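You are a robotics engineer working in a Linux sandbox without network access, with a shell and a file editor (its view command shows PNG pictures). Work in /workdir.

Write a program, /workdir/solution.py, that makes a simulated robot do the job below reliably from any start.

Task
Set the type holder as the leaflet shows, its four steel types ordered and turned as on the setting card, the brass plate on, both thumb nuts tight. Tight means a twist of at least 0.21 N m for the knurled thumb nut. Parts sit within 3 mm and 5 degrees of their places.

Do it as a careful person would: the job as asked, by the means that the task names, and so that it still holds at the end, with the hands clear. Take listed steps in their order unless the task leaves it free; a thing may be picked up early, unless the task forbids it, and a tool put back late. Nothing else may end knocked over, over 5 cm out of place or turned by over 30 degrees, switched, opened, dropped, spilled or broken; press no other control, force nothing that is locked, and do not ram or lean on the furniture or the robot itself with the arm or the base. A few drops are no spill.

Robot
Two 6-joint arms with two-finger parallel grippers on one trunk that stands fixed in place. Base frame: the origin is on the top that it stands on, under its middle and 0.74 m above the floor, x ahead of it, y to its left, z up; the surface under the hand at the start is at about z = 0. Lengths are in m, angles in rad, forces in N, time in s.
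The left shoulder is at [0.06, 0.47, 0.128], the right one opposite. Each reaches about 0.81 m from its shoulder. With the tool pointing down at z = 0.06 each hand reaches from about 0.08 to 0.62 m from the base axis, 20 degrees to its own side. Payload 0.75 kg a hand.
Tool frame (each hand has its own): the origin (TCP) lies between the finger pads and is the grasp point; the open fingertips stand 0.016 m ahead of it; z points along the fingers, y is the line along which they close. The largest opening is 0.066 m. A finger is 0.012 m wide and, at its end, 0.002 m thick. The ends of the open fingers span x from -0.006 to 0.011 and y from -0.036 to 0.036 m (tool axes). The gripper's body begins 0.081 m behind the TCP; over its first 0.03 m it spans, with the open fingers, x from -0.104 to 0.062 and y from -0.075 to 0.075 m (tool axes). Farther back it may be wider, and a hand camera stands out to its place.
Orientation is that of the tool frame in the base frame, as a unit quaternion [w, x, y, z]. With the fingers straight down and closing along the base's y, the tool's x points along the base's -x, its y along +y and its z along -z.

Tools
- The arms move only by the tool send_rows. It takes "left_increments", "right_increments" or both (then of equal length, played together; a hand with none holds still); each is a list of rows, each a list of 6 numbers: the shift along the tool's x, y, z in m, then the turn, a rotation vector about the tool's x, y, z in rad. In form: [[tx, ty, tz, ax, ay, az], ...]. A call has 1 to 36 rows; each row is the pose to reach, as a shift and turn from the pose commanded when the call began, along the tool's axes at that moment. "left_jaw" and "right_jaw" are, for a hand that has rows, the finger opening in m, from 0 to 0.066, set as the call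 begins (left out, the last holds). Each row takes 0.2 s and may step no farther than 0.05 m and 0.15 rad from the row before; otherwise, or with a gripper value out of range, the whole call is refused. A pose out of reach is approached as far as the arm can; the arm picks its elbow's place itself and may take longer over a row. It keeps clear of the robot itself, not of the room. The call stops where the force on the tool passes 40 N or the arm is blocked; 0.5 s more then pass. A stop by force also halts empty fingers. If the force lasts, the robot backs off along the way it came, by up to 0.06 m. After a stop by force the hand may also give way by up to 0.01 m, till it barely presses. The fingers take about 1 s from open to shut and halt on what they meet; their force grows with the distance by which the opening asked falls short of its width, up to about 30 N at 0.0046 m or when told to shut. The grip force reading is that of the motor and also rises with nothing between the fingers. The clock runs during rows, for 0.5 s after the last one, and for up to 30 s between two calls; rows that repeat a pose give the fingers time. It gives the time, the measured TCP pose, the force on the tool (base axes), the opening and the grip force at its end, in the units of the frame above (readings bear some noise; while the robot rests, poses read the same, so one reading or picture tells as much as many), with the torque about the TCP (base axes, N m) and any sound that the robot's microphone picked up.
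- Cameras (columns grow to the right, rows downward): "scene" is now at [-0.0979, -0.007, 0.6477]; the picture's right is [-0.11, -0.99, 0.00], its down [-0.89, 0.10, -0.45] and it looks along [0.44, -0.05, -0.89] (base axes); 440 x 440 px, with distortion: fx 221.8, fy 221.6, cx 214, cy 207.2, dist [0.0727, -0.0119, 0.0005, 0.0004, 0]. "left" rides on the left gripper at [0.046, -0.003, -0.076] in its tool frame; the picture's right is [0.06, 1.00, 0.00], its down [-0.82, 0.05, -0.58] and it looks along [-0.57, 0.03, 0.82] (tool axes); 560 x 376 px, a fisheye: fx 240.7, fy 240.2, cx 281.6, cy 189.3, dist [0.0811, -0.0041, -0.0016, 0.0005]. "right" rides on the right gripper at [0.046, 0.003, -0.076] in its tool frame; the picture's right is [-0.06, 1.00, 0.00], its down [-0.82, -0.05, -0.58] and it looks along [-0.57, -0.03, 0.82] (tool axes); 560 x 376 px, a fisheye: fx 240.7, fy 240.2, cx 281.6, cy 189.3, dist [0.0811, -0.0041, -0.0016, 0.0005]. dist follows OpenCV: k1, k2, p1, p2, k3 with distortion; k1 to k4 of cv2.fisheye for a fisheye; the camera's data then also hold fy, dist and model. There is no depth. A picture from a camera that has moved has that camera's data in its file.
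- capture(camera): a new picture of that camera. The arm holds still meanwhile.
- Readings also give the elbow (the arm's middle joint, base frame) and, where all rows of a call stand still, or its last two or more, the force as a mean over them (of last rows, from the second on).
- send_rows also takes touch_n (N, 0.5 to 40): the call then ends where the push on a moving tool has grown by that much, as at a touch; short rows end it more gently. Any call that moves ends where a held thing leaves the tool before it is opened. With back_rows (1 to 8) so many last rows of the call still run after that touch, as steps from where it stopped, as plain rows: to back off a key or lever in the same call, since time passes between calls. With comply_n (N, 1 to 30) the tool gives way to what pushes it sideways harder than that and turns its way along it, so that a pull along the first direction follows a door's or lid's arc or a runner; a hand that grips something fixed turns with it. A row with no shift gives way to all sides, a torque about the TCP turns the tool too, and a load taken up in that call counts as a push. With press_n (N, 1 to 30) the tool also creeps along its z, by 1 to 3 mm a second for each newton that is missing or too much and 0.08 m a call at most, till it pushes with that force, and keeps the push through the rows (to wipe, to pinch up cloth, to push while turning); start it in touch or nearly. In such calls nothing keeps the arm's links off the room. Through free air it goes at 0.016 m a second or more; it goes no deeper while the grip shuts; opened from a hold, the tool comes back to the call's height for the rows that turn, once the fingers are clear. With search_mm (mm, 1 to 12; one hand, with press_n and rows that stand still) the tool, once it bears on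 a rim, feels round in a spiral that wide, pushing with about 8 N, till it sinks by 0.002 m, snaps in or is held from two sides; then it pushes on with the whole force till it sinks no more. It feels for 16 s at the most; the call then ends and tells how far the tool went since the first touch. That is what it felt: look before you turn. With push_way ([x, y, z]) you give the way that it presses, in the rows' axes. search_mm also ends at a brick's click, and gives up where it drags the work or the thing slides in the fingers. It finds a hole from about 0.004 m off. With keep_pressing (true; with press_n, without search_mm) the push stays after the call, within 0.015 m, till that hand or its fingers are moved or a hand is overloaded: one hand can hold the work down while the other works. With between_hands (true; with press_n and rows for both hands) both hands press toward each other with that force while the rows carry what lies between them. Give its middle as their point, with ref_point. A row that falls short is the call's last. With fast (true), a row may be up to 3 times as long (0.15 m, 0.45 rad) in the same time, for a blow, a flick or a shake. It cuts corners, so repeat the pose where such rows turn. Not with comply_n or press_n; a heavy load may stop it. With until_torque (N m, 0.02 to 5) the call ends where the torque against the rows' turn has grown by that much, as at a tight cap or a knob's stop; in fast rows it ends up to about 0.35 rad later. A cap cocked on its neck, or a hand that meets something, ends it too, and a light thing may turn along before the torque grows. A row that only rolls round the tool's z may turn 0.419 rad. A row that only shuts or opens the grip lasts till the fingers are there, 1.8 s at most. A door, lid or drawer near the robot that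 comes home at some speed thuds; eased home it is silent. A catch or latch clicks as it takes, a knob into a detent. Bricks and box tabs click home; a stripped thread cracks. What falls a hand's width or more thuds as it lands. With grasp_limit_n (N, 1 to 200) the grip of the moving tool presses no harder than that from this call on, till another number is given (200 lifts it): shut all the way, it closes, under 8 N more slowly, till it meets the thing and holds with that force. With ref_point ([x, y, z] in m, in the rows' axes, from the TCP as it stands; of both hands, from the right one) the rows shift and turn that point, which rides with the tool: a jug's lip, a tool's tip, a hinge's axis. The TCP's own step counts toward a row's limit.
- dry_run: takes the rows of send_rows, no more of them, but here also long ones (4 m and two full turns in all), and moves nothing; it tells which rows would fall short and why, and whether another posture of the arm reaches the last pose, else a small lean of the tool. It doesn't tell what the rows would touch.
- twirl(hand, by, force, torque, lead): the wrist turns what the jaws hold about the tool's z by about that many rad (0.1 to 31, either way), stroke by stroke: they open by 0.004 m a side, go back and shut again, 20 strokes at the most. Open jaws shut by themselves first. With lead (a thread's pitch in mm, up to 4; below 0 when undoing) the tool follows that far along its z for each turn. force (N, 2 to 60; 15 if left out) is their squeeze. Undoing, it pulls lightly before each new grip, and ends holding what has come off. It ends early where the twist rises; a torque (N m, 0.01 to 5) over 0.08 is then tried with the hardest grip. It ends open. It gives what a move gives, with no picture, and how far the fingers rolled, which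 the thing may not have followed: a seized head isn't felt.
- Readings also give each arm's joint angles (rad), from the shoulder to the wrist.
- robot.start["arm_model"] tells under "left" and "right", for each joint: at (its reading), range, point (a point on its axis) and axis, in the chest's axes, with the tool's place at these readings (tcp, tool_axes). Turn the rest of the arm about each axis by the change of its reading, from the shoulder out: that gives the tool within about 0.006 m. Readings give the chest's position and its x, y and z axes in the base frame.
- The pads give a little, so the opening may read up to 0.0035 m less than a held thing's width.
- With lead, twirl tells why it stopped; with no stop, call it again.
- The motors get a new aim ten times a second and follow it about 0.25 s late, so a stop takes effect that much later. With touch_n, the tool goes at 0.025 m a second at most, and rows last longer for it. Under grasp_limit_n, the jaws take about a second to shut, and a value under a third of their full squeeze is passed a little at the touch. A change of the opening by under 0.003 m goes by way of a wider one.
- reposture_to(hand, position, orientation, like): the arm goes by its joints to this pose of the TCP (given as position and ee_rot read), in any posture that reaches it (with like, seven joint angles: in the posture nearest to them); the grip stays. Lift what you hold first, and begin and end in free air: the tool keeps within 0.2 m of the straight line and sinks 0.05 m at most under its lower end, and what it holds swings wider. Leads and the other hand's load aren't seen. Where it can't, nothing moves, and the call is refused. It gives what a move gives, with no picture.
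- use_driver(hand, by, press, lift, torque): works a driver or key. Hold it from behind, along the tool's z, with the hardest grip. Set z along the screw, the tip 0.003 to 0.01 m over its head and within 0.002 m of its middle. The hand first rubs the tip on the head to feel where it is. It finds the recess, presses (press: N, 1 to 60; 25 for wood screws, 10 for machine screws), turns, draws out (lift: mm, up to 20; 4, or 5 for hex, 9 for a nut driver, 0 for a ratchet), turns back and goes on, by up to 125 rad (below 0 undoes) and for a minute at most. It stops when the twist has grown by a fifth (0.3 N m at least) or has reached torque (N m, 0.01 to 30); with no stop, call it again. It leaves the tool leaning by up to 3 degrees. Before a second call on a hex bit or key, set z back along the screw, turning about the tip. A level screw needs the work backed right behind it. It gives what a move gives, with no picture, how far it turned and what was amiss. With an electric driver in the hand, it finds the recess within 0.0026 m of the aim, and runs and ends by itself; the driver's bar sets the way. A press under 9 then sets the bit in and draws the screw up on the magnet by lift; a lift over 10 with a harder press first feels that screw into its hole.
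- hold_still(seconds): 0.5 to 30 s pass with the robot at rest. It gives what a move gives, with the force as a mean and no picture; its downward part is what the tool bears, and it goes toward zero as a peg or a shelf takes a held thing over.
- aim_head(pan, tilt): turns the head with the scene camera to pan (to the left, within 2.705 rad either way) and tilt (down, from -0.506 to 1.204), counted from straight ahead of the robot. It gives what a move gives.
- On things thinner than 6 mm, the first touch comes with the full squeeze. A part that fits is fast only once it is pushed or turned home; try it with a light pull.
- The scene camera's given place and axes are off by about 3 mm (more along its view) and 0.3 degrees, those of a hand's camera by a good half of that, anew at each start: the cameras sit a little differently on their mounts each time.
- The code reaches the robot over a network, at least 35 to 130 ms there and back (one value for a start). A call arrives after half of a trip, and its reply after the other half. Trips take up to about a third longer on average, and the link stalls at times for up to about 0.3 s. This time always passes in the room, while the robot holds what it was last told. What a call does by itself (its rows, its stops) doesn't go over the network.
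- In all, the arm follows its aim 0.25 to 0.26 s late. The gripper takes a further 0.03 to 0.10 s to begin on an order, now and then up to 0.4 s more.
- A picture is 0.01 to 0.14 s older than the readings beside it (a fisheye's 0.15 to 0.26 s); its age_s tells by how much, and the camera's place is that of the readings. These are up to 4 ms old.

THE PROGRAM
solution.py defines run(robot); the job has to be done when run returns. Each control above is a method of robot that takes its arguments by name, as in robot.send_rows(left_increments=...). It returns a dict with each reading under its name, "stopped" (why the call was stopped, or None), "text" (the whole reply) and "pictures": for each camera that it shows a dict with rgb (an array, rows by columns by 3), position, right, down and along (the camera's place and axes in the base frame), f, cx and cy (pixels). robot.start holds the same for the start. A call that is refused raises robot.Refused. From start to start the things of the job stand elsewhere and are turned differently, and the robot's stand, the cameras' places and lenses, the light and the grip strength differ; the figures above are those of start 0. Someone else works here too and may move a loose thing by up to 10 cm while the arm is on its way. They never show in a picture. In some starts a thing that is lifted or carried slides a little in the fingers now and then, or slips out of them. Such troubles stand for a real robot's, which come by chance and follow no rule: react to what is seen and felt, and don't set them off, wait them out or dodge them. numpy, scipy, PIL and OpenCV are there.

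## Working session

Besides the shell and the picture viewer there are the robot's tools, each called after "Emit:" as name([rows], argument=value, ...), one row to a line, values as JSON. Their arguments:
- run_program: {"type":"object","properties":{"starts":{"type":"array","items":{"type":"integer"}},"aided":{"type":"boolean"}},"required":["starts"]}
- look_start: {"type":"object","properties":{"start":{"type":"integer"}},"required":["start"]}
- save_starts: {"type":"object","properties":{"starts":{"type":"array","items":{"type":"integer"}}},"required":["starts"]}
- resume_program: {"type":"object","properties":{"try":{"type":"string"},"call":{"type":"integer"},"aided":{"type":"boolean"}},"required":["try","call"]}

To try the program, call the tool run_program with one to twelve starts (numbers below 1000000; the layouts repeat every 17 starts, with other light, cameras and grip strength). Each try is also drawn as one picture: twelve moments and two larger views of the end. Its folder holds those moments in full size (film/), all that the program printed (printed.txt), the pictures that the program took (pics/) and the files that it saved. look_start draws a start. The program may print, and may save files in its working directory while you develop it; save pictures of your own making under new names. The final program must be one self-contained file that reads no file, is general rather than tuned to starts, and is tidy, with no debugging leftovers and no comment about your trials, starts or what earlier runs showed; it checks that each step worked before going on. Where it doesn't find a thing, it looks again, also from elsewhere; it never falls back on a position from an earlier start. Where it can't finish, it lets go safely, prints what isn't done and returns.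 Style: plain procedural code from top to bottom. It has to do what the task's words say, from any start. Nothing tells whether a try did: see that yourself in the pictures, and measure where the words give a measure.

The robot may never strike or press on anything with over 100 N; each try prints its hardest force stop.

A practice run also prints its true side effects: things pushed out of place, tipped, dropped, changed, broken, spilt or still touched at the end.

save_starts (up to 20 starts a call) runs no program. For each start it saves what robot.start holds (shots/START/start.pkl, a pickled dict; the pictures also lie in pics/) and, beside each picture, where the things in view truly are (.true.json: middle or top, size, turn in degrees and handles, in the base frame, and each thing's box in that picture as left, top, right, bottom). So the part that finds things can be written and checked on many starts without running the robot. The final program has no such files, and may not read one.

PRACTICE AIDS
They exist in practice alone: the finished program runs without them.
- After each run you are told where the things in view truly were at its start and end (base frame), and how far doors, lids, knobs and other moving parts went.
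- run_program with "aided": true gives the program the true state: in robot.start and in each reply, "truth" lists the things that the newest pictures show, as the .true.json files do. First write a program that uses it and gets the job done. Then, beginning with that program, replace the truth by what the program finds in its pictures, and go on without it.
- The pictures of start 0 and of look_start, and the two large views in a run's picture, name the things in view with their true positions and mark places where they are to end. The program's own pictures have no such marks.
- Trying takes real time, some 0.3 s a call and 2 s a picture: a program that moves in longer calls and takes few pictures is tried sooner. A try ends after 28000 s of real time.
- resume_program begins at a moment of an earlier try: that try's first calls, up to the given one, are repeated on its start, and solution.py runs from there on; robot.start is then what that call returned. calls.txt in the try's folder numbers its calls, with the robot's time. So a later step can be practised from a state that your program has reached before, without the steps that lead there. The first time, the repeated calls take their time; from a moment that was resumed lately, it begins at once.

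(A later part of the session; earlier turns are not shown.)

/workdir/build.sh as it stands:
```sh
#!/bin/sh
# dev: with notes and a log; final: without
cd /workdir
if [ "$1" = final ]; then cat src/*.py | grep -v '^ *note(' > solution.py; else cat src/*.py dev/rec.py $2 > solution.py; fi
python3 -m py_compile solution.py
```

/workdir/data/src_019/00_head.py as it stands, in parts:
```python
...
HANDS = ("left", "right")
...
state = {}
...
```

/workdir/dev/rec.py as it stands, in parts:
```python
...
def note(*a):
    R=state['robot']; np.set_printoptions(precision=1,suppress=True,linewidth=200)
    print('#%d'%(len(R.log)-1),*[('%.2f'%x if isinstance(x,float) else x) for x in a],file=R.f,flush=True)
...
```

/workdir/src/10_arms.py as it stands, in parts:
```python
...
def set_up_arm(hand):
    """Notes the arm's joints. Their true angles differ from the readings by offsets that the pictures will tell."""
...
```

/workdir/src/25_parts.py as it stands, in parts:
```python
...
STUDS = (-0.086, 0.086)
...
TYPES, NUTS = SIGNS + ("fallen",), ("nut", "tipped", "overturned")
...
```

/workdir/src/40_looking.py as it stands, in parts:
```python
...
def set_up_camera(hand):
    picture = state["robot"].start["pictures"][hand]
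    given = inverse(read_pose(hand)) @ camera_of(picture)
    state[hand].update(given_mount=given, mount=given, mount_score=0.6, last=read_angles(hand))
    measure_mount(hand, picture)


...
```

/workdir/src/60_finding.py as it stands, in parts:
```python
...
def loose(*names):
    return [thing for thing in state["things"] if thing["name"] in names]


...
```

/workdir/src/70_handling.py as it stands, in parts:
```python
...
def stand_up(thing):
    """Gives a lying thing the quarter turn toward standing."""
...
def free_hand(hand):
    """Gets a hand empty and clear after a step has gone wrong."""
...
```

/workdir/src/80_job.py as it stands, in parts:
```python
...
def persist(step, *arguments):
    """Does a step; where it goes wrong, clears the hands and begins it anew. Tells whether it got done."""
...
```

```bash
cd /workdir && cat src/70_handling*
```

```text
# ---------------------------------------------------------------- choosing grips

HOVER = 0.04
PLAY, LEAST_PLAY = 0.014, 0.008  # how much wider than a thing the fingers open
PAD = np.array([0.003, 0.0, 0.0128])  # where the fingers' ends bear, in the tool's axes


def width_of(thing, grip):
    if thing["name"] == "fallen" and apply(inverse(LYING["fallen"]) @ grip, PAD)[2] > HEAD[4] + 0.004:
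        return 2 * HEAD[1]
    return 2 * (NUT_RADIUS if thing["name"] in NUTS else SHANK[1] if thing["name"] in TYPES else PLATE_BOX[1])


def opening_for(thing, grip, tool):
    """How wide the fingers open around a thing: less where they are short of room."""
    width = width_of(thing, grip)
    room = clearance(apply(tool, gripper_points(width + PLAY)), solids(thing))
    return width + np.clip(PLAY + 2 * (room - 0.005), LEAST_PLAY, PLAY)


def grip_at(height, yaw, lean):
    return tool_over(0, 0, height, yaw) @ frame(axes=turn((0, lean, 0))) @ frame(-PAD)


def grips(name):
    """The ways to hold a thing, each as a cost and the tool's pose in the thing's axes."""
    leans = (0, 0.15, -0.15, 0.3, -0.3, 0.45, -0.45)
    if name == "nut":
        return [(abs(lean), grip_at(0.008, yaw, lean)) for yaw in np.arange(12) * np.pi / 6 for lean in (0, 0.25, -0.25, 0.5, -0.5)]
    if name == "plate":
        return [(abs(lean) + 40 * height, grip_at(height + 0.006 * abs(lean), yaw, lean))
                for yaw in (np.pi / 2, -np.pi / 2) for lean in leans for height in (0, 0.0045)]
    if name in LYING:
        heights = dict(fallen=(0.017, 0.035), tipped=(0.0095,), overturned=(0.0135,))[name]
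        return [(cost, LYING[name] @ grip_at(height, yaw, sense * lean)) for yaw, sense in ((0, -1), (np.pi, 1))
                for cost, height in zip((0, 0.3), heights) for lean in (0.65, 0.92, 1.25, 1.57, 1.9)]
    return [(abs(lean), grip_at(0.021, yaw, lean)) for yaw in np.arange(4) * np.pi / 2 for lean in leans]


def effort(hand, pose, opening, around):
    """How awkward a pose of the tool is, with the way down to it; endless where it won't do."""
    points = apply(pose, gripper_points(opening))
    if points[:, 2].min() < 0:
        return np.inf
    above = posture(hand, shifted(pose, HOVER * UP))
    if above is None or posture(hand, pose) is None:
        return np.inf
    room = clearance(np.vstack([points + z * UP for z in (0.004, 0.02, HOVER)]), around)
    if room < 0.003 or clearance(points[apply(inverse(pose), points)[:, 2] < -0.07], around) < 0.012:
        return np.inf
    return 40 * max(0, 0.015 - room) + max(0, 0.8 - above[2], above[2] - 2.4) + max(0, 0.7 - above[4]) + 0.04 * above[5] ** 2


def tried_before(hand, pose):
    """A cost for holds like those that have already failed in this step."""
    return sum(0.3 * np.exp(-3 * np.sum(step_between(other, pose)[3:] ** 2)) for used, other in state["tried"] if used == hand)


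def holds(thing, pose, among=None):
    """The hands and grips that can hold a thing at a pose, the handiest first, each with its cost."""
    around = [solid for solid in solids(thing) if distance(solid[0], pose) < 0.45]
    if among is None:
        among = [(cost + tried_before(hand, pose @ grip), hand, grip) for hand in HANDS for cost, grip in grips(thing["name"])]
    found = [(cost + effort(hand, pose @ grip, width_of(thing, grip) + LEAST_PLAY, around), hand, grip) for cost, hand, grip in among]
    return sorted((hold for hold in found if hold[0] < np.inf), key=lambda hold: hold[0])


def best_way(thing, sources, targets):
    """The cheapest of these holds that also works at one of the targets: its cost, hand and grip, and that target."""
    ways = sorted((hold + (target,) for target in targets for hold in holds(thing, target, sources)), key=lambda way: way[0])
    return next((way for way in ways if can_get_to(way[1], way[3] @ way[2])), None)


def free_poses(thing, near, least=0.025):
    """For place after place on the table, those near a point first, the poses that leave room around the thing."""
    around, points = solids(thing), shape_of(thing)["edges"][::9, :3]
    places = [np.array([x, y, 0]) for x in np.arange(0.09, 0.43, 0.03) for y in np.arange(-0.36, 0.37, 0.03)]
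    places.sort(key=lambda place: np.linalg.norm(place[:2] - near[:2]) + 3 * max(0, 0.07 - clearance([place + 0.005 * UP], around)))
    for place in places:
        poses = [upright(*place, yaw) for yaw in np.arange(8) * np.pi / 4]
        poses = [pose for pose in poses if clearance(apply(pose, points), around) > least]
        if poses:
            yield poses


def way_by_table(thing, sources, targets):
    """Like best_way, but to a place on the table from which another hold leads on to a target."""
    onward = sorted((hold + (target,) for target in targets[:32] for hold in holds(thing, target)[:3]), key=lambda way: way[0])
    onward = list(islice((way[:3] for way in onward if can_get_to(way[1], way[3] @ way[2])), 6))
    ways = []
    for poses in islice(free_poses(thing, np.array([0.22, 0])), 80):
        for pose in poses:
            first = onward and holds(thing, pose, sources)
            second = first and holds(thing, pose, onward)
            if second:
                ways.append((first[0][0] + second[0][0], first[0], second[0], pose))
        if len(ways) > 25:
            break
    for cost, first, second, pose in sorted(ways, key=lambda way: way[0]):
        if all(can_get_to(hand, pose @ grip) for _, hand, grip in (second, first)):
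            return cost, first[1], first[2], pose
    return None


# ---------------------------------------------------------------- picking up and putting down

def locate(hand, thing, reach):
    """Sees a loose thing anew from close by; it is forgotten where it is no longer there as it was."""
    view, pose, name = snap(hand), thing["pose"], thing["name"]
    if name in SIGNS and reach > 0.01:
        starts = [read_sign(view, pose[:3, 3], reach, [name])[2]]
    else:
        starts = sweep(view, SHAPES[name], [pose @ upright(0, 0, 0, yaw) for yaw in (0, -0.06, 0.06)], reach, 0.0015, 2)
    seen = sighting(view, SHAPES[name], along_holes(starts) if name == "plate" else starts, LOOSE)
    note("locate", name, mm(step_between(pose, seen["pose"])), seen["score"])
    is_round = name in ("nut", "overturned")
    if seen["score"] < 0.35 or not is_round and abs(wrap(yaw_of(seen["pose"]) - yaw_of(pose))) > 0.25:
        forget(thing)
        raise Trouble("the %s is not where it was" % name)
    found = learn(view, seen)
    thing["pose"] = upright(*found[:2, 3], pose[2, 3], yaw_of(pose if is_round else found))
    if name == "nut" and reach < 0.01 and shows_collar(view, found):
        thing["name"] = "overturned"
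        raise Trouble("the nut lies upside down")


def holding(hand):
    return state[hand]["held"] is not None and reading(hand, "grip_width") > 0.004


def see_hold(hand, floor=-1.0):
    """Measures how the held thing sits in the fingers, by what shows of it above a floor. Gives the picture's view."""
    thing = state[hand]["held"]
    if not holding(hand):
        raise Trouble("the %s has slipped out of the fingers" % thing["name"])
    view, before, form = snap(hand), thing["in_hand"], shape_of(thing)
    own = dict(view, camera=state[hand]["mount"])
    form = dict(form, edges=form["edges"][apply(held_pose(hand), form["edges"][:, :3])[:, 2] > floor])
    axes, lever = before[:3, :3].T, before[:3, 3] - PAD
    slack = np.block([[axes, axes @ np.cross(np.eye(3), lever).T], [np.zeros((3, 3)), axes]]) * (0.003, 0.0005, 0.003, 0.012, 0.08, 0.012)
    nearby = [(0, 0, 0), (1, 0, 0), (-1, 0, 0), (0, 1.5, 0), (0, 0, 1.5), (0, 0, -1.5)]
    farther = [(x, z, tilt) for x in (-2, 0, 2) for z in (-1.5, 1.5, 3) for tilt in (-5, -2.5, 0, 2.5, 5)]
    needed = 0.3
    for steps, caution in ((nearby, 0.01), (farther, 0.003)):
        fits = [fit(own, form, nudged(before, slack @ (x, 0, z, 0, tilt, 0)), before, slack @ slack.T, (6, 4, 3, 2, 2)) for x, z, tilt in steps]
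        pose, score, _ = max(fits, key=lambda result: result[1] - caution * np.sum(np.linalg.solve(slack, step_between(before, result[0])) ** 2))
        note("in hand", mm(step_between(before, pose)), score, "width", reading(hand, "grip_width") * 1e3)
        if score > needed:
            thing["in_hand"], needed = pose, score + 0.15
        if score > 0.47:
            break
    return view


def lift(hand):
    """Lifts what has just been gripped; a thing that lies close by an arm's foot is first drawn away from it."""
    points = apply(held_pose(hand), shape_of(state[hand]["held"])["edges"][:, :3])
    for arm in HANDS:
        away = (points - state[arm]["point"][0]) * (1, 1, 0)
        missing = 0.11 - np.linalg.norm(away, axis=1).min()
        if missing > 0:
            move(hand, shifted(tool_pose(hand), missing * unit(away.mean(0)) + 0.005 * UP), stride=0.008)
    move(hand, shifted(tool_pose(hand), HOVER * UP), stride=0.01, rest=2)


def pick_up(thing, hand, grip):
    state["tried"].append((hand, thing["pose"] @ grip))
    use(hand)
    travel(hand, shifted(thing["pose"] @ grip, HOVER * UP), jaw=opening_for(thing, grip, thing["pose"] @ grip))
    locate(hand, thing, 0.02)
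    settle(hand, shifted(thing["pose"] @ grip, 0.75 * HOVER * UP), 0.002, 1)
    settle(hand, thing["pose"] @ grip, 0.002, 2)
    move(hand, tool_pose(hand), rest=1)
    locate(hand, thing, 0.004)
    if settle(hand, thing["pose"] @ grip, 0.0015, 2) > 0.003 and settle(hand, thing["pose"] @ grip, 0.003, 3) > 0.005:
        raise Trouble("the fingers do not get around the %s" % thing["name"])
    slid = step_between(thing["pose"] @ grip, tool_pose(hand))
    thing.update(grip=grip, in_hand=inverse(nudged(grip, slid * (1, 0, 1, 0, 1, 0))))
    forget(thing)
    width = set_jaw(hand, 0.0)
    note("shut", thing["name"], hand, mm(slid), width * 1e3, reading(hand, "grasp_force"))
    if not -0.004 < width - width_of(thing, grip) < 0.003:
        raise Trouble("the fingers did not close on the %s" % thing["name"])
    state[hand]["held"] = thing
    lift(hand)
    see_hold(hand)


def held_pose(hand):
    return tool_pose(hand) @ state[hand]["held"]["in_hand"]


def tool_for(hand, pose, height=0.0):
    """The tool's pose that puts the held thing at a pose, or that high above it."""
    return shifted(pose, height * UP) @ inverse(state[hand]["held"]["in_hand"])


def press_down(hand, force, rows=3, **options):
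    stopped = send(hand, np.zeros((rows, 6)), press_n=force, push_way=(-tool_pose(hand)[2, :3]).tolist(), **options)
    note("press", force, options, stopped, [l for l in state["reply"]["text"].split("\n") if "since" in l or "sound" in l], reading(hand, "wrist_force"))
    state[hand]["lead"] = np.zeros(6)
    return stopped


def let_go(hand):
    thing, state[hand]["held"] = state[hand]["held"], None
    set_jaw(hand, opening_for(thing, thing["grip"], tool_pose(hand)) - 0.001)
    move(hand, shifted(tool_pose(hand), HOVER * UP), stride=0.01, rest=2)


def grip_for(hand, pose):
    """The grip to go by in setting the held thing down: as it now sits in the fingers, else as it was taken."""
    thing = state[hand]["held"]
    now = inverse(thing["in_hand"])
    return now if holds(thing, shifted(pose, 0.003 * UP), [(0, hand, now)]) else thing["grip"]


def put_down(hand, pose):
    """Sets the held thing on the table; what is stood up by this is looked at afresh."""
    thing = state[hand]["held"]
    travel(hand, shifted(pose @ grip_for(hand, pose), HOVER * UP))
    see_hold(hand)
    grip = grip_for(hand, pose)
    move(hand, shifted(pose @ grip, 0.008 * UP), stride=0.012)
    press_down(hand, 2, 8)
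    if (tool_pose(hand) @ inverse(grip))[2, 3] > pose[2, 3] + 0.003:
        move(hand, pose @ grip, stride=0.003, rest=1)
    note("put down", mm(step_between(pose, held_pose(hand))))
    rests = tool_pose(hand) @ inverse(grip)
    if rests[2, 3] > pose[2, 3] + 0.008:
        raise Trouble("something lies where the %s is to be put down" % thing["name"])
    let_go(hand)
    if pose[2, 2] > 0.5:
        thing["pose"] = levelled(rests, pose[2, 3])
        state["things"].append(thing)
    elif thing["name"] == "overturned":
        enter("tipped", levelled(rests @ LYING["overturned"], 0), thing["score"])
    else:
        look_at(apply(rests, LYING[thing["name"]][:3, 3]) * (1, 1, 0))


def take(thing, targets):
    """Picks a thing up so that it can go to one of the targets, by way of the table if need be. Gives the hand and that target."""
    for _ in range(3):
        handy = holds(thing, thing["pose"])
        for spare in (0.006, 0.0):
            sources = list(islice((hold for hold in handy if can_get_to(hold[1], thing["pose"] @ hold[2], spare)), 10))
            if sources:
                break
        else:
            forget(thing)
            raise Trouble("no hand can grip the %s" % thing["name"])
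        way = best_way(thing, sources, targets)
        relay = None if way else way_by_table(thing, sources, targets)
        if not way and not relay:
            break
        _, hand, grip, target = way or relay
        note("take", thing["name"], hand, "direct" if way else "relay", (way or relay)[0], "lean %.2f" % np.arccos(-grip[2, 2]), thing["pose"][:3, 3] * 1e3, target[:3, 3] * 1e3, width_of(thing, grip) * 1e3)
        pick_up(thing, hand, grip)
        if way:
            return hand, target
        put_down(hand, target)
        state["tried"].pop()
    raise Trouble("no hand can bring the %s to its place" % thing["name"])


def stand_up(thing):
    """Gives a lying thing the quarter turn toward standing."""
    if thing["name"] == "overturned":
        poses = [thing["pose"] @ upright(0, 0, 0, yaw) for yaw in np.arange(8) * np.pi / 4]
        leaning = [(cost, hand, grip) for hand in HANDS for cost, grip in grips("overturned") if grip[2, 2] > -0.9]
        thing["pose"] = min(poses, key=lambda pose: min((hold[0] for hold in holds(thing, pose, leaning)), default=np.inf))
    places = islice(free_poses(thing, np.array([0.2, 0.25 * np.sign(thing["pose"][1, 3])]), 0.038), 0, 24, 2)
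    put_down(*take(thing, [pose @ inverse(LYING[thing["name"]]) for poses in places for pose in poses]))


def standing(name, *lying):
    """The loose things of that name; while there is none, those that lie are stood up."""
    for _ in SIGNS:
        if find(name, *lying) and not loose(name):
            stand_up(loose(*lying)[0])
    return find(name)


def free_hand(hand):
    """Gets a hand empty and clear after a step has gone wrong."""
    if not holding(hand):
        state[hand]["held"] = None
        if reading(hand, "grasp_force") > 5:
            set_jaw(hand, reading(hand, "grip_width") + PLAY)
    above = raised(hand, tool_pose(hand), 0.11)
    if above is not None and tool_pose(hand)[2, 3] < 0.1:
        move(hand, above, stride=0.01)
    thing = state[hand]["held"]
    if thing:
        roomy = clearance(apply(thing["pose"], shape_of(thing)["edges"][:, :3]), robot_solids()) > 0.01
        back = [[thing["pose"]]] if roomy and thing["pose"][2, 3] < POCKET_FLOOR else []
        for poses in chain(back, free_poses(thing, tool_pose(hand)[:3, 3])):
            way = best_way(thing, [(0, hand, thing["grip"])], [shifted(pose, 0.004 * UP) for pose in poses])
            if way:
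                return put_down(hand, shifted(way[3], -0.004 * UP))
        raise Trouble("there is no room to put the %s down" % thing["name"])
```

```bash
cd /workdir && cat src/80_job* && cat dev/rec.py
```

```text
# ---------------------------------------------------------------- setting things on the holder

def assembly():
    """The holder with what is set on it so far."""
    parts = [moved(shape_of(thing), inverse(state["holder"]) @ thing["pose"]) for thing in state["done"]]
    for part, thing in zip(parts, state["done"]):
        part["edges"] = part["edges"][:0 if thing["name"] != "plate" else None]
    return joined(SHAPES["holder"], *parts)


def see_holder(view, reach, *others):
    """Corrects the arm's offsets, and the view, by the holder in a hand's picture. Tells whether the holder was seen."""
    hand, holder, form = view["hand"], state["holder"], assembly()
    held = state[hand]["held"]
    hiding = [(thing["pose"], shape_of(thing)["boxes"]) for thing in others] + ([(held_pose(hand), shape_of(held)["boxes"])] if held else [])
    clear = blanked(view, hulls(hiding))
    seen = sighting(clear, form, [holder] + sweep(clear, form, [holder], reach, 0.0012), FIXED, holder, (6, 4, 3, 2, 2))
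    note("holder", mm(step_between(holder, seen["pose"])), seen["score"])
    if seen["score"] > 0.35:
        learn(view, seen)
    return seen["score"] > 0.35


def see_hold_and_holder(hand, reach, floor=-1.0):
    if not see_holder(see_hold(hand, floor), reach):
        raise Trouble("the holder is not seen clearly")


def height_over(hand, seat):
    return held_pose(hand)[2, 3] - seat[2, 3]


def is_in(hand, seat, depth):
    """Whether the held thing is well below the rim, in the middle of its seat and upright."""
    off = inverse(seat) @ held_pose(hand)
    return off[2, 3] < min(0.007, depth - 0.003) and np.hypot(*off[:2, 3]) < 0.007 and off[2, 2] > np.cos(0.14)


def fit_in(hand, seat, depth):
    """Brings the held thing over its seat, which lies that deep under a rim, and feels it in."""
    name = state[hand]["held"]["name"]
    travel(hand, tool_for(hand, seat, STUD_TOP + 0.012 - seat[2, 3]))
    see_hold_and_holder(hand, 0.012)
    for attempt in range(5):
        if posture(hand, tool_for(hand, seat), 0) is None or held_pose(hand)[2, 2] < np.cos(0.5):
            break
        settle(hand, tool_for(hand, seat, depth + 0.008), 0.001, 2)
        move(hand, tool_pose(hand), rest=1)
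        see_hold_and_holder(hand, 0.004)
        note("off", mm(step_between(seat, held_pose(hand))))
        settle(hand, tool_for(hand, seat, depth + 0.004), 0.0008)
        note("settled", mm(step_between(seat, held_pose(hand))))
        move(hand, tool_for(hand, seat, depth - 0.006), stride=0.002)
        note("lowered", mm(step_between(seat, held_pose(hand))), reading(hand, "wrist_force"))
        if height_over(hand, seat) < depth - 0.003:
            move(hand, tool_for(hand, seat, -0.001), stride=0.003, rest=1)
        elif name != "nut" or attempt % 2:
            press_down(hand, 6, search_mm=3 if name == "nut" else 4)
        note("after", mm(step_between(seat, held_pose(hand))), reading(hand, "wrist_force"))
        see_hold_and_holder(hand, 0.004, BLOCK_TOP + 0.002)
        note("seen after", mm(step_between(seat, held_pose(hand))))
        if is_in(hand, seat, depth):
            return
        move(hand, shifted(tool_pose(hand), (depth + 0.012 - height_over(hand, seat)) * UP), stride=0.005)
    raise Trouble("the %s does not go in" % name)


def seen_height(hand, thing):
    """How far a thing on the holder is seen to stand above its pose; None where it is not seen there."""
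    view, pose, own = snap(hand), thing["pose"], shape_of(thing)
    if not see_holder(view, 0.008, thing):
        return None
    around = joined(SHAPES["holder"], *[moved(shape_of(other), inverse(state["holder"]) @ other["pose"]) for other in state["done"] if other is not thing])
    form = shape([own["edges"]], np.vstack([own["boxes"], moved(around, inverse(pose) @ state["holder"])["boxes"]]) if thing["name"] != "nut" else own["boxes"])
    doubt = np.diag([0.0006, 0.0006, 0.008, 0.01, 0.01, 0.02]) ** 2
    fits = [fit(view, form, shifted(pose, z * UP), pose, doubt) for z in np.arange(-0.002, 0.013, 0.002)]
    found, score, _ = max(fits, key=lambda result: result[1])
    note("seated", thing["name"], mm(step_between(pose, found)), score)
    return found[2, 3] - pose[2, 3] if score > 0.3 else None


def set_on_holder(thing, seats, depth, play=0.0045):
    """Sets a thing in one of these seats and sees that it stays there; where the picture doesn't show it, the table is searched."""
    hand, seat = take(thing, seats)
    fit_in(hand, seat, depth)
    let_go(hand)
    thing["pose"] = seat
    height, absent = seen_height(hand, thing), missing()
    if height is None:
        search()
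    elif height > play:
        state["things"].append(dict(thing, pose=shifted(seat, height * UP)))
    if missing() < absent:
        raise Trouble("the %s does not sit in its place" % thing["name"])
    state["done"].append(thing)
    state["unfound"] = min(state["unfound"], missing())


def set_type(sign):
    set_on_holder(standing(sign, "fallen")[0], [state["holder"] @ frame((0, POCKETS[sign], POCKET_FLOOR))], BLOCK_TOP - POCKET_FLOOR)


def set_plate():
    thing = find("plate")[0]
    flip = np.pi * (abs(wrap(yaw_of(thing["pose"]) - yaw_of(state["holder"]))) > np.pi / 2)
    thing["pose"] = thing["pose"] @ upright(0, 0, 0, flip)
    set_on_holder(thing, [state["holder"] @ frame((0, 0, PAD_TOP))], STUD_TOP - PAD_TOP)


def set_nut(stud):
    place = apply(state["holder"], (0, stud, THREAD_START))
    thing = min(standing(*NUTS), key=lambda nut: np.linalg.norm(nut["pose"][:3, 3] - place))
    thing.update(stud=stud, turned=0.0, twists=[])
    set_on_holder(thing, [upright(*place, yaw) for yaw in np.arange(12) * np.pi / 6], STUD_TOP - THREAD_START, 0.007)


# ---------------------------------------------------------------- tightening

NUT_SEAT = PAD_TOP + PLATE_BOX[5]
TURNING_JAW = 0.046
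LEAST_TWIST, FULL_TWIST = 0.22, 0.32  # N m beyond the wrist's own friction; the task asks for 0.21


def roll_of(hand):
    return roll_in(hand, read_angles(hand))


def roll_to(hand, angle, pace, **options):
    """Rolls the wrist alone, by that much a row. Gives why it stopped, or None."""
    before, by = read_angles(hand), angle - roll_of(hand)
    count, stopped = int(abs(by) / pace) + 1, None
    for rows in np.array_split(np.arange(count), count // 36 + 1):
        stopped = stopped or send(hand, [(0, 0, 0, 0, 0, by * (i + 1) / count) for i in range(len(rows))], **options)
    lead = np.clip(state[hand]["lead"] + before - read_angles(hand), -1.5 * DEAD_BAND, 1.5 * DEAD_BAND)
    state[hand]["lead"] = np.r_[lead[:5], 0] * (not stopped)
    return stopped


def free_rolls(hand, centre):
    """The longest run of wrist angles at which the gripper over a nut keeps clear of everything."""
    points, runs = gripper_points(TURNING_JAW), [[]]
    for roll in np.arange(-2.7, 2.71, 0.15):
        pose = rolled(hand, centre, roll)
        reached = posture(hand, pose) is not None and posture(hand, shifted(pose, HOVER * UP), 0.02) is not None
        if reached and clearance(apply(pose, points[points[:, 2] < -0.03]), solids()) > 0.018:
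            runs[-1].append(roll)
        else:
            runs.append([])
    return max(runs, key=len)


def allowed_roll(hand, centre, rolls):
    """How far along these wrist angles the robot lets the hand roll."""
    while len(rolls) > 1 and objection(hand, [rolled(hand, centre, roll) for roll in rolls]):
        rolls = rolls[:max(1, len(rolls) - 2)]
    return rolls[-1]


def hand_over_nut(centre):
    """Takes the hand with the more room over a nut. Gives that hand and the wrist angles between which it can turn."""
    room, used = {hand: free_rolls(hand, centre) for hand in HANDS}, [hand for hand, _ in state["tried"]]
    for hand in sorted(HANDS, key=lambda hand: 10 * used.count(hand) + 20 * distance(tool_pose(hand), frame(centre)) - min(len(room[hand]), 24)):
        rolls, middle = room[hand], len(room[hand]) // 2
        if len(rolls) < 6:
            continue
        use(hand)
        route = free_route(hand, rolled(hand, centre + HOVER * UP, rolls[middle]), TURNING_JAW)
        if route:
            state["tried"].append((hand, frame(centre)))
            follow(hand, route, TURNING_JAW)
            return hand, allowed_roll(hand, centre, rolls[middle::-1]), allowed_roll(hand, centre, rolls[middle:])
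    raise Trouble("there is no room to turn the nut")


def twist_home(hand, end, friction):
    """Turns the gripped nut on in small steps, to the full twist or till the fingers slip. Gives the twist that it bore."""
    twists, start, borne = [0.0, 0.0], tool_pose(hand), 0.0
    for step in range(20):
        send(hand, [(0, 0, 0, 0, 0, 0.035)] * 3)
        twists.append(reading(hand, "ft_torque")[2] - friction)
        note("twist", "%.3f" % roll_of(hand), twists[-1], reading(hand, "grip_width") * 1e3, tool_pose(hand)[:3, 3] * 1e3, [l for l in state["reply"]["text"].split("\n") if "heard" in l])
        borne = max(borne, np.mean(twists[-3:]))
        free, past_peak = step > 4 and borne < 0.09, borne > LEAST_TWIST and np.mean(twists[-2:]) < borne - 0.08
        if borne > FULL_TWIST or free or past_peak or roll_of(hand) > end or distance(start, tool_pose(hand)) > 0.0025:
            break
    return borne


def stroke(hand, last, frictions):
    """Turns the gripped nut toward a wrist angle. Gives how far it ran freely, and the twist at which it then stuck (else 0)."""
    start, first = tool_pose(hand), roll_of(hand)
    while roll_of(hand) < last - 0.1 and distance(start, tool_pose(hand)) < 0.005:
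        stopped = roll_to(hand, last, 0.08, until_torque=0.1)
        note("stroke", roll_of(hand), reading(hand, "ft_torque")[2], (tool_pose(hand)[:3, 3] - start[:3, 3]) * 1e3, reading(hand, "wrist_force"), stopped and stopped[:70])
        if not stopped:
            frictions.append(reading(hand, "ft_torque")[2])
            break
        if "torque" not in stopped:
            raise Trouble("turning the nut was stopped (%s)" % stopped)
        ran = roll_of(hand) - first
        twist = twist_home(hand, last + 0.1, max(0.08, np.median(frictions)))
        if twist > 0.13:
            return ran, twist
    return roll_of(hand) - first, 0.0


def is_tight(nut):
    """Whether the nut has stuck in two grips or more, and borne enough; the more grips agree, the less margin is needed."""
    twists = nut["twists"]
    return len(twists) > 1 and max(twists) > max(LEAST_TWIST, 0.3 - 0.02 * len(twists))


def tighten(nut):
    """Runs a nut down its stud, stroke by stroke, until it holds the twist. Each free stroke centres the hand on the stud."""
    centre = np.r_[nut["pose"][:2, 3], NUT_SEAT + 0.023]
    hand, first, last = hand_over_nut(centre)
    note("rolls", hand, first, last)
    if last - first < 0.7:
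        raise Trouble("there is no room to turn the nut")
    move(hand, frame(centre + 0.015 * UP, tool_pose(hand)[:3, :3]), rest=2)
    seen = seen_height(hand, nut) is not None
    frictions, stuck = [0.1], 0
    for _ in range(int(60 / (last - first)) + 3):
        if roll_to(hand, first, 0.3):
            raise Trouble("the open fingers met something")
        settle(hand, rolled(hand, centre + 0.015 * UP, first), 0.004, 1)
        settle(hand, rolled(hand, centre, first), 0.0015, 2)
        width = set_jaw(hand, 0.0)
        if not -0.0045 < width - 2 * NUT_RADIUS < 0.0015:
            if width < NUT_RADIUS and not seen:
                state["done"].pop()
            raise Trouble("the fingers did not close on the nut")
        ran, twist = stroke(hand, last, frictions)
        if not twist:
            note("centre", (tool_pose(hand)[:3, 3] - centre) * 1e3)
            centre[:2] += 0.6 * np.clip(tool_pose(hand)[:2, 3] - centre[:2], -0.006, 0.006)
        nut["turned"] += ran
        nut["twists"] = nut["twists"] * int(ran < 1.0) + [twist] * int(twist > 0)
        stuck += twist > 0
        set_jaw(hand, TURNING_JAW)
        move(hand, frame(centre + 0.012 * UP, tool_pose(hand)[:3, :3]), stride=0.01)
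        if is_tight(nut) or stuck > 3:
            break
    move(hand, frame(centre + HOVER * UP, tool_pose(hand)[:3, :3]), stride=0.01, rest=2)
    note("tightened", is_tight(nut), nut["turned"], np.array(nut["twists"]) * 100)
    nut["pose"] = levelled(nut["pose"], NUT_SEAT)
    height = seen_height(hand, nut) if is_tight(nut) else None
    if height is None or height > (0.006 if nut["turned"] > 32 else 0.002):
        raise Trouble("the nut is not tight on the plate")


def screw_on(stud):
    if state["done"][-1].get("stud") != stud:
        set_nut(stud)
        state["tried"] = []
    tighten(state["done"][-1])


# ---------------------------------------------------------------- the job

def persist(step, *arguments):
    """Does a step; where it goes wrong, clears the hands and begins it anew. Tells whether it got done."""
    state["tried"] = []
    for attempt in range(10):
        try:
            if attempt:
                for hand in HANDS:
                    free_hand(hand)
            step(*arguments)
            return True
        except Trouble as trouble:
            note("TROUBLE", trouble)
            print("Trouble: %s." % trouble)
    return False


def prepare():
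    state.update(fixed=robot_solids(), things=[])
    view = find_fixtures()
    for hand in HANDS[::-1]:
        calibrate(hand)
    find_small_things(view, [])


def withdraw():
    for hand in HANDS:
        free_hand(hand)
    for hand in HANDS:
        park(hand)


def run(robot):
    cv2.setNumThreads(1)
    state.update(robot=robot, reply=robot.start, fixed=[], things=[], done=[], unfound=0)
    for hand in HANDS:
        set_up_arm(hand)
        set_up_camera(hand)
    steps = [("finding the parts", prepare)] + [("setting the type " + sign, set_type, sign) for sign in SIGNS]
    steps.append(("putting the plate on", set_plate))
    steps += [("screwing the %s nut on tight" % side, screw_on, stud) for stud, side in zip(STUDS, ("right", "left"))]
    while steps and persist(*steps[0][1:]):
        steps.pop(0)
    if not persist(withdraw):
        steps.append(("taking the hands away",))
    print("Not done: %s." % ", ".join(step[0] for step in steps) if steps else "Done.")




import pickle, time, traceback
class Rec:
    def __init__(s,robot):
        s._r=robot; s.start=robot.start; s.Refused=robot.Refused; s.log=[('start',{},robot.start)]; s.f=open('notes.txt','w')
    def __getattr__(s,n):
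        f=getattr(s._r,n)
        def g(**kw):
            try: r=f(**kw)
            except s.Refused as e: s.log.append((n,kw,None)); note('REFUSED',n,str(e)[:200]); raise
            s.log.append((n,kw,r)); return r
        return g
    def dump(s): pickle.dump(s.log,open('log.pkl','wb'))
def note(*a):
    R=state['robot']; np.set_printoptions(precision=1,suppress=True,linewidth=200)
    print('#%d'%(len(R.log)-1),*[('%.2f'%x if isinstance(x,float) else x) for x in a],file=R.f,flush=True)
def mm(step): return np.r_[step[:3]*1e3,np.degrees(step[3:])]
_run=run
def run(robot):
    robot=Rec(robot)
    try: _run(robot)
    except Exception: print(traceback.format_exc()[-700:])
    finally: robot.dump()
```

```bash
cd /workdir && cat dev/x_depth.py | head -30; cat > dev/x_flip.py <<'EOF'

def _flip_test():
    # turn one nut over on purpose, then let the normal code deal with it
    nut = loose("nut")[state["which"] % len(loose("nut"))]
    nut["name"] = "overturned"
    note("FORCED FLIP", nut["pose"][:3, 3] * 1e3)
    stand_up(nut)
    note("FORCED second", [t["name"] for t in state["things"]])
    stand_up(loose("tipped")[0])
    note("FORCED done", [(t["name"], t["pose"][:3, 3] * 1e3) for t in state["things"]])

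def _both():
    for thing in list(loose(*NUTS)):
        pass

def _run(robot):
    cv2.setNumThreads(1)
    state.update(robot=robot, reply=robot.start, fixed=[], things=[], done=[], unfound=0, which=0)
    for hand in HANDS:
        set_up_arm(hand)
        set_up_camera(hand)
    persist(prepare)
    state["tried"] = []
    try:
        _flip_test()
    except Trouble as t:
        note("FORCED trouble", t)
        for hand in HANDS:
            free_hand(hand)
    for stud in STUDS:
        print(persist(set_nut, stud))
    persist(withdraw)
EOF
./build.sh dev dev/x_flip.py && echo ok
```

```text
_tighten=tighten
def tighten():
    _tighten()
    nut=state["done"][-1]
    try:
        base=np.r_[nut["pose"][:2, 3], NUT_SEAT]
        hand, first, last = hand_over_nut(base+0.023*UP)
        for rep in range(2):
          for dz,dx in ((0.025,0),(0.023,0),(0.021,0),(0.019,0),(0.023,0.003),(0.021,0.003)):
            centre=base+dz*UP; at=first+rep*1.2
            roll_to(hand, at, 0.3)
            move(hand, rolled(hand, base + 0.038 * UP, at), rest=2)
            if dz==0.025: see_holder(snap(hand), 0.008)
            goal=rolled(hand, centre, at)@frame((-dx,0,0))
            settle(hand, goal, 0.001, 3)
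            w=set_jaw(hand,0.0); p0=tool_pose(hand); tw=[]
            for k in range(14):
                send(hand, [(0, 0, 0, 0, 0, 0.035)] * 3, ref_point=[dx,0,0]); tw.append(int(100*reading(hand,"ft_torque")[2]-10))
                if distance(p0,tool_pose(hand))>0.003: break
            note("X",hand,dz*1e3,dx*1e3,mm(step_between(goal,p0))[:3],w*1e3,*tw,mm(step_between(p0,tool_pose(hand)))[:3])
            set_jaw(hand, TURNING_JAW)
            move(hand, frame(base + 0.035 * UP, tool_pose(hand)[:3, :3]), stride=0.01)
        move(hand, frame(base + 0.063 * UP, tool_pose(hand)[:3, :3]), stride=0.01)
    except Trouble as t: note("XT",t)
ok
```

Emit:
run_program(starts=[1,2,3])

```text
start 1: the program ran to its end; ended at 664 s after 450 calls; force stops 0; side effects: none; picture: runs/022_start1/film.png
truly, at the start (base frame, m): steel type middle [0.153, 0.047, 0.021], turned 79.0 degrees; steel type middle [0.339, 0.211, 0.021], turned 65.0 degrees; steel type middle [0.285, 0.131, 0.021], turned 165.0 degrees; steel type middle [0.335, 0.096, 0.021], turned -69.0 degrees; brass retaining plate middle [0.212, -0.29, 0.017], turned -91.0 degrees; knurled thumb nut middle [0.336, -0.046, 0.008], turned 18.0 degrees; knurled thumb nut middle [0.29, -0.38, 0.008], turned -18.0 degrees; type holder leaflet middle [0.539, -0.273, 0.133], turned -83.0 degrees; setting card middle [0.468, 0.126, 0.089], turned -97.0 degrees
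truly, at the end (base frame, m): steel type middle [0.153, 0.047, 0.021], turned 79.0 degrees; steel type middle [0.339, 0.211, 0.021], turned 65.0 degrees; steel type middle [0.285, 0.131, 0.021], turned 165.0 degrees; steel type middle [0.335, 0.096, 0.021], turned -69.0 degrees; brass retaining plate middle [0.212, -0.29, 0.017], turned -91.0 degrees; knurled thumb nut middle [0.248, -0.115, 0.07], turned 16.0 degrees; knurled thumb nut middle [0.248, 0.055, 0.07], turned 64.0 degrees; type holder leaflet middle [0.539, -0.273, 0.133], turned -83.0 degrees
True
Trouble: the nut lies upside down.
Trouble: the fingers do not get around the tipped.
True

start 2: the program ran to its end; ended at 321 s after 236 calls; force stops 0; side effects: none; picture: runs/022_start2/film.png
truly, at the start (base frame, m): steel type middle [0.157, 0.091, 0.021], turned -68.0 degrees; steel type middle [0.348, 0.159, 0.021], turned -179.0 degrees; steel type middle [0.085, 0.223, 0.021], turned 44.0 degrees; steel type middle [0.274, 0.516, 0.021], turned 60.0 degrees; brass retaining plate middle [0.213, -0.14, 0.017], turned -90.0 degrees; knurled thumb nut middle [0.131, -0.14, 0.008], turned -102.0 degrees; knurled thumb nut middle [0.273, -0.186, 0.008], turned -81.0 degrees; type holder leaflet middle [0.462, -0.129, 0.133], turned -99.0 degrees; setting card middle [0.538, 0.3, 0.089], turned -91.0 degrees
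truly, at the end (base frame, m): steel type middle [0.157, 0.091, 0.021], turned -68.0 degrees; steel type middle [0.348, 0.159, 0.021], turned -179.0 degrees; steel type middle [0.085, 0.223, 0.021], turned 44.0 degrees; steel type middle [0.274, 0.516, 0.021], turned 60.0 degrees; brass retaining plate middle [0.213, -0.14, 0.017], turned -90.0 degrees; knurled thumb nut middle [0.248, 0.035, 0.07], turned 136.0 degrees; knurled thumb nut middle [0.248, 0.205, 0.07], turned -53.0 degrees; setting card middle [0.538, 0.3, 0.089], turned -91.0 degrees
True
True

start 3: the program ran to its end; ended at 333 s after 219 calls; force stops 0; side effects: none; picture: runs/022_start3/film.png
truly, at the start (base frame, m): steel type middle [0.339, 0.423, 0.021], turned -147.0 degrees; steel type middle [0.127, 0.008, 0.021], turned -97.0 degrees; steel type middle [0.345, 0.314, 0.021], turned 132.0 degrees; steel type middle [0.299, 0.225, 0.021], turned -5.0 degrees; brass retaining plate middle [0.163, -0.19, 0.017], turned -90.0 degrees; knurled thumb nut middle [0.37, 0.128, 0.008], turned -130.0 degrees; knurled thumb nut middle [0.085, -0.233, 0.008], turned 109.0 degrees; setting card middle [0.491, 0.354, 0.089], turned -109.0 degrees; type holder leaflet middle [0.46, -0.129, 0.133], turned -86.0 degrees
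truly, at the end (base frame, m): steel type middle [0.339, 0.423, 0.021], turned -147.0 degrees; steel type middle [0.127, 0.008, 0.021], turned -97.0 degrees; steel type middle [0.345, 0.314, 0.021], turned 132.0 degrees; steel type middle [0.299, 0.225, 0.021], turned -5.0 degrees; brass retaining plate middle [0.163, -0.19, 0.017], turned -90.0 degrees; knurled thumb nut middle [0.198, -0.015, 0.07], turned -72.0 degrees; knurled thumb nut middle [0.198, 0.155, 0.07], turned 79.0 degrees; setting card middle [0.491, 0.354, 0.089], turned -109.0 degrees
True
True
```

```bash
cd /workdir && for s in 1 2 3; do echo "== $s"; grep -v "dry run" runs/022_start$s/notes.txt | grep -E "FORCED|TROUBLE|collar|take|put down|examine|shut|seated|locate" | sed -n '5,70p' | cut -c1-170; done
```

```text
== 1
#37 examine [ 299.7 -374.9    0. ] nut 0.57 4 0.69
#41 examine [344.  -49.9   0. ] nut 0.68 7 0.75
#41 FORCED FLIP [ 297.  -382.3    0. ]
#49 take overturned right direct 0.21 lean 0.65 [ 297.  -382.3    0. ] [ 330.  -201.    13.5] 28.00
#53 locate overturned [ 1.   0.3 -1.3 -0.   0.5 11.5] 0.64
#57 locate overturned [-0.2 -0.8  0.1  0.   0.4  0.7] 0.57
#59 shut overturned right [ 0.3  0.1 -0.3 -0.1 -0.1 -0.2] 26.40 32.80
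#69 put down [ 1.4 -0.6 -3.1 -0.   9.7  0.1]
#71 FORCED second ['plate', '3', '4', '7', 'K', 'nut', 'tipped']
#88 take tipped right relay 0.31 lean 0.32 [ 330.3 -208.1    0. ] [  90. -150.    0.] 28.00
#92 locate tipped [ 4.8 14.6  1.4 -0.3 -1.1 -2.9] 0.45
#97 locate tipped [ 1.4 -3.1 -0.2  0.  -0.2  1.4] 0.36
#99 shut tipped right [ 0.2 -0.   0.8 -0.2 -0.2 -0.2] 26.80 33.40
#108 put down [ 1.  -3.6  3.  -0.2  0.4  0.1]
#120 take tipped right direct 0.24 lean 0.92 [  89.  -146.4    0. ] [ 290.5 -249.5    6. ] 28.00
#126 locate tipped [ 1.5  7.9  2.  -0.3  0.   4.2] 0.47
#130 locate tipped [-0.4 -0.   0.3  0.1  0.3 -5.9] 0.64
#132 shut tipped right [ 0.5 -0.1  0.4  0.1 -0.1 -0.1] 27.00 32.70
#142 put down [-5.3  0.8 -2.3 -0.4 -0.3  0. ]
#149 examine [ 299.  -242.3   -0. ] nut 0.58 3 0.70
#149 FORCED done [('plate', array([ 215.4, -291.3,   14. ])), ('3', array([287.7, 134.6,   0. ])), ('4', array([340. , 214.9,   0. ])), ('7', array([339.9,  99.2,   0. ])
#162 take nut right direct 0.00 lean 0.00 [343.2 -46.4   0. ] [ 253.5 -114.    62. ] 28.00
#166 locate nut [ 5.2  4.3  6.8  0.8 -0.4  1.4] 0.64
#171 locate nut [ 0.  -0.6  0.6 -0.1 -0.1 -0.9] 0.62
#171 collar 0.13
#174 shut nut right [-0.7  1.   0.9 -0.2 -0.1  0.1] 26.30 33.50
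#193 seated nut [-0.3  0.7  1.7 -0.2 -0.   0. ] 0.66
#204 take nut right direct 0.28 lean 0.00 [ 308.2 -235.1   -0. ] [252.4  58.   62. ] 28.00
#209 locate nut [-10.2  -7.6  -0.3  -0.    0.   -4.1] 0.56
#214 locate nut [-1.8  0.9 -0.1 -0.   0.   2.6] 0.49
#214 collar 0.53
#214 TROUBLE the nut lies upside down
#221 take overturned right direct 0.27 lean 0.65 [ 296.7 -242.1    0. ] [ 330.  -201.    13.5] 28.00
#226 locate overturned [-0.1 -1.2 -7.4 -0.   0.7  0.1] 0.72
#230 locate overturned [-0.2 -0.2  0.   0.   0.   4.9] 0.71
#233 shut overturned right [ 1.5  0.6 -0.3  0.2 -0.1 -0.1] 26.80 32.60
#243 put down [ 3.3 -0.2 -1.9  0.2 -0.8  0.2]
#261 take tipped right relay 0.37 lean 0.33 [ 330.2 -207.9    0. ] [120. -60.   0.] 28.00
#265 locate tipped [ -2.8  -0.5 -10.1   1.3   1.5   0.2] 0.55
#269 locate tipped [-1.7 -0.2 -0.6  0.1  0.1  4.6] 0.47
#269 TROUBLE the fingers do not get around the tipped
#286 take tipped right relay 0.37 lean 0.00 [ 338.  -205.2    0. ] [  90. -120.    0.] 28.00
#290 locate tipped [ 6.7  3.5  2.7 -0.3 -0.1 -2.1] 0.43
#295 locate tipped [-0.8 -0.6  3.  -0.3 -0.2  0.3] 0.36
#296 shut tipped right [-0.3 -0.8 -1.2 -0.   0.   0.2] 25.90 32.90
#306 put down [ 1.4 -1.4  3.2  0.2 -0.1 -0.3]
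#329 take tipped left relay 0.38 lean 0.32 [  92. -120.    0.] [  90. -120.    0.] 28.00
#333 locate tipped [ -7.2 -20.4   0.9  -0.1   0.1  -0.3] 0.67
#337 locate tipped [ 1.  -0.4  1.1 -0.   0.   2.5] 0.59
#340 shut tipped left [-0.9  1.1 -2.2  0.   0.   0.1] 26.50 32.70
#349 put down [-3.5  0.4 -2.   0.4  0.3  0.2]
#366 take tipped right direct 0.29 lean 0.92 [  87.2 -122.2    0. ] [ 290.5 -249.5    6. ] 28.00
#371 locate tipped [ 6.  15.   4.5  0.5 -0.4 -0.5] 0.59
#375 locate tipped [ 2.8 -2.   0.2 -0.1 -0.1  0.6] 0.63
#378 shut tipped right [ 0.8  1.   2.2 -0.3  0.1 -0.1] 26.60 33.20
#388 put down [ 1.6 -0.3 -0.4 -0.   0.1 -0.1]
#395 examine [ 299.6 -240.1    0. ] nut 0.69 7 0.72
#406 take nut right direct 0.32 lean 0.25 [ 302.2 -238.9    0. ] [252.4  58.   62. ] 28.00
#410 locate nut [ 2.2 -2.4  5.6  1.  -0.8 -2.6] 0.69
#415 locate nut [ 0.1 -0.7  0.2  0.1 -0.1  5. ] 0.69
#415 collar 0.05
#417 shut nut right [ 0.3 -0.8  0.9  0.1  0.2 -0.4] 27.00 33.10
#447 seated nut [-0.1  0.1  0.4 -0.   0.   0. ] 0.67
== 2
#37 examine [ 133. -142.    0.] nut 0.70 3 0.65
#41 examine [ 272.9 -187.8    0. ] nut 0.76 7 0.71
#41 FORCED FLIP [ 132.4 -141.3    0. ]
#54 take overturned right direct 0.23 lean 0.65 [ 132.4 -141.3    0. ] [ 129.  -150.    13.5] 28.00
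#58 locate overturned [ 0.2 -1.1  2.  -0.1  0.2 -3.7] 0.60
#63 locate overturned [-0.1 -0.2  1.3 -0.1  0.2  4.8] 0.55
#66 shut overturned right [-0.3  0.3 -0.8 -0.  -0.3  0. ] 26.50 33.30
#75 put down [ 1.1  0.  -3.1 -0.1 -0.1  0.1]
#77 FORCED second ['plate', '3', '4', 'K', '7', 'nut', 'tipped']
#92 take tipped right relay 0.29 lean 0.33 [ 123.1 -150.     0. ] [120. -60.   0.] 28.00
#98 locate tipped [ 1.2 -2.9 -0.9 -0.1  0.2 14.2] 0.33
#98 FORCED trouble the tipped is not where it was
#108 examine [ 146.8 -150.2    0. ] nut 0.82 7 0.70
#119 take nut right direct 0.00 lean 0.00 [ 146.9 -143.9    0. ] [249.9  33.   62. ] 28.00
#123 locate nut [ 0.7 -0.9  2.5  0.2 -0.1  3.9] 0.78
#127 locate nut [ 0.1 -0.7  0.9  0.1  0.1 -5. ] 0.65
#127 collar 0.20
#128 shut nut right [-1.  -0.3 -0.3  0.1  0.1  0. ] 26.60 32.80
#148 seated nut [-0.5  0.3  2.7 -0.2 -0.1 -0. ] 0.62
#168 take nut right relay 0.01 lean 0.00 [ 273.6 -185.6    0. ] [150.   0.   0.] 28.00
#172 locate nut [-2.5 -4.7 -1.3 -0.2  0.2 -5.4] 0.57
#177 locate nut [-0.7  0.2  1.1  0.2 -0.2  1.9] 0.59
#177 collar 0.16
#179 shut nut right [-0.5 -0.9 -0.5  0.2 -0.1  0.2] 26.70 32.20
#188 put down [ 1.9 -0.3 -0.4  0.2 -0.4 -0.3]
#204 take nut left direct 0.00 lean 0.00 [151.9  -0.3   0. ] [249.8 205.   62. ] 28.00
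#208 locate nut [ 1.5  1.6 -0.3  0.   0.  -2.7] 0.62
#212 locate nut [-0.2  0.2  1.2 -0.2 -0.1 -4. ] 0.64
#212 collar 0.09
#213 shut nut left [-0.5  0.7  0.1  0.   0.4  0. ] 26.80 32.80
#233 seated nut [-0.2 -0.   2.3  0.  -0.   0. ] 0.64
== 3
#35 examine [365.9 128.3  -0. ] nut 0.71 3 0.66
#41 examine [  84.6 -236.     0. ] nut 0.74 4 0.71
#41 FORCED FLIP [372.  127.9  -0. ]
#53 take overturned left relay 0.30 lean 0.65 [372.  127.9   0. ] [ 240. -120.    0.] 28.00
#57 locate overturned [-3.3 -2.1 -2.5 -0.3 -0.2 -0.1] 0.28
#57 FORCED trouble the overturned is not where it was
#66 examine [365.6 128.2  -0. ] nut 0.76 3 0.65
#79 take nut left direct 0.45 lean 0.25 [372.7 127.3  -0. ] [199.  -16.9  62. ] 28.00
#84 locate nut [-1.8  0.3  0.6 -0.1 -0.1  2.6] 0.68
#89 locate nut [ 0.1  0.1  1.  -0.2 -0.2 -3.8] 0.53
#89 collar 0.30
#90 shut nut left [ 0.4 -0.3  1.2  0.3  0.3 -0.1] 26.50 30.40
#119 seated nut [ 0.2 -0.2 -2.6  0.1 -0.   0. ] 0.63
#140 take nut right relay 0.01 lean 0.00 [  83.7 -230.3    0. ] [300. -30.   0.] 28.00
#144 locate nut [-0.2  0.1  0.9  0.2 -0.  -0.9] 0.75
#148 locate nut [-0.7  0.4  0.2  0.1  0.   3.2] 0.65
#148 collar 0.19
#150 shut nut right [-0.4 -0.7  0.4  0.  -0.  -0.1] 26.90 30.40
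#159 put down [-1.7  0.1  2.3  0.1  0.1  0.2]
#175 take nut left direct 0.00 lean 0.00 [298.9 -28.8   0. ] [199.4 155.1  62. ] 28.00
#179 locate nut [-0.  -0.6 -0.6  0.   0.1 -4.2] 0.67
#184 locate nut [ 0.2  0.5  0.3 -0.1 -0.   5.6] 0.65
#184 collar 0.11
#187 shut nut left [ 0.   0.7 -0.1 -0.1  0.3  0. ] 27.10 29.60
#216 seated nut [-0.  -0.2  2.   0.   0.   0. ] 0.66
```

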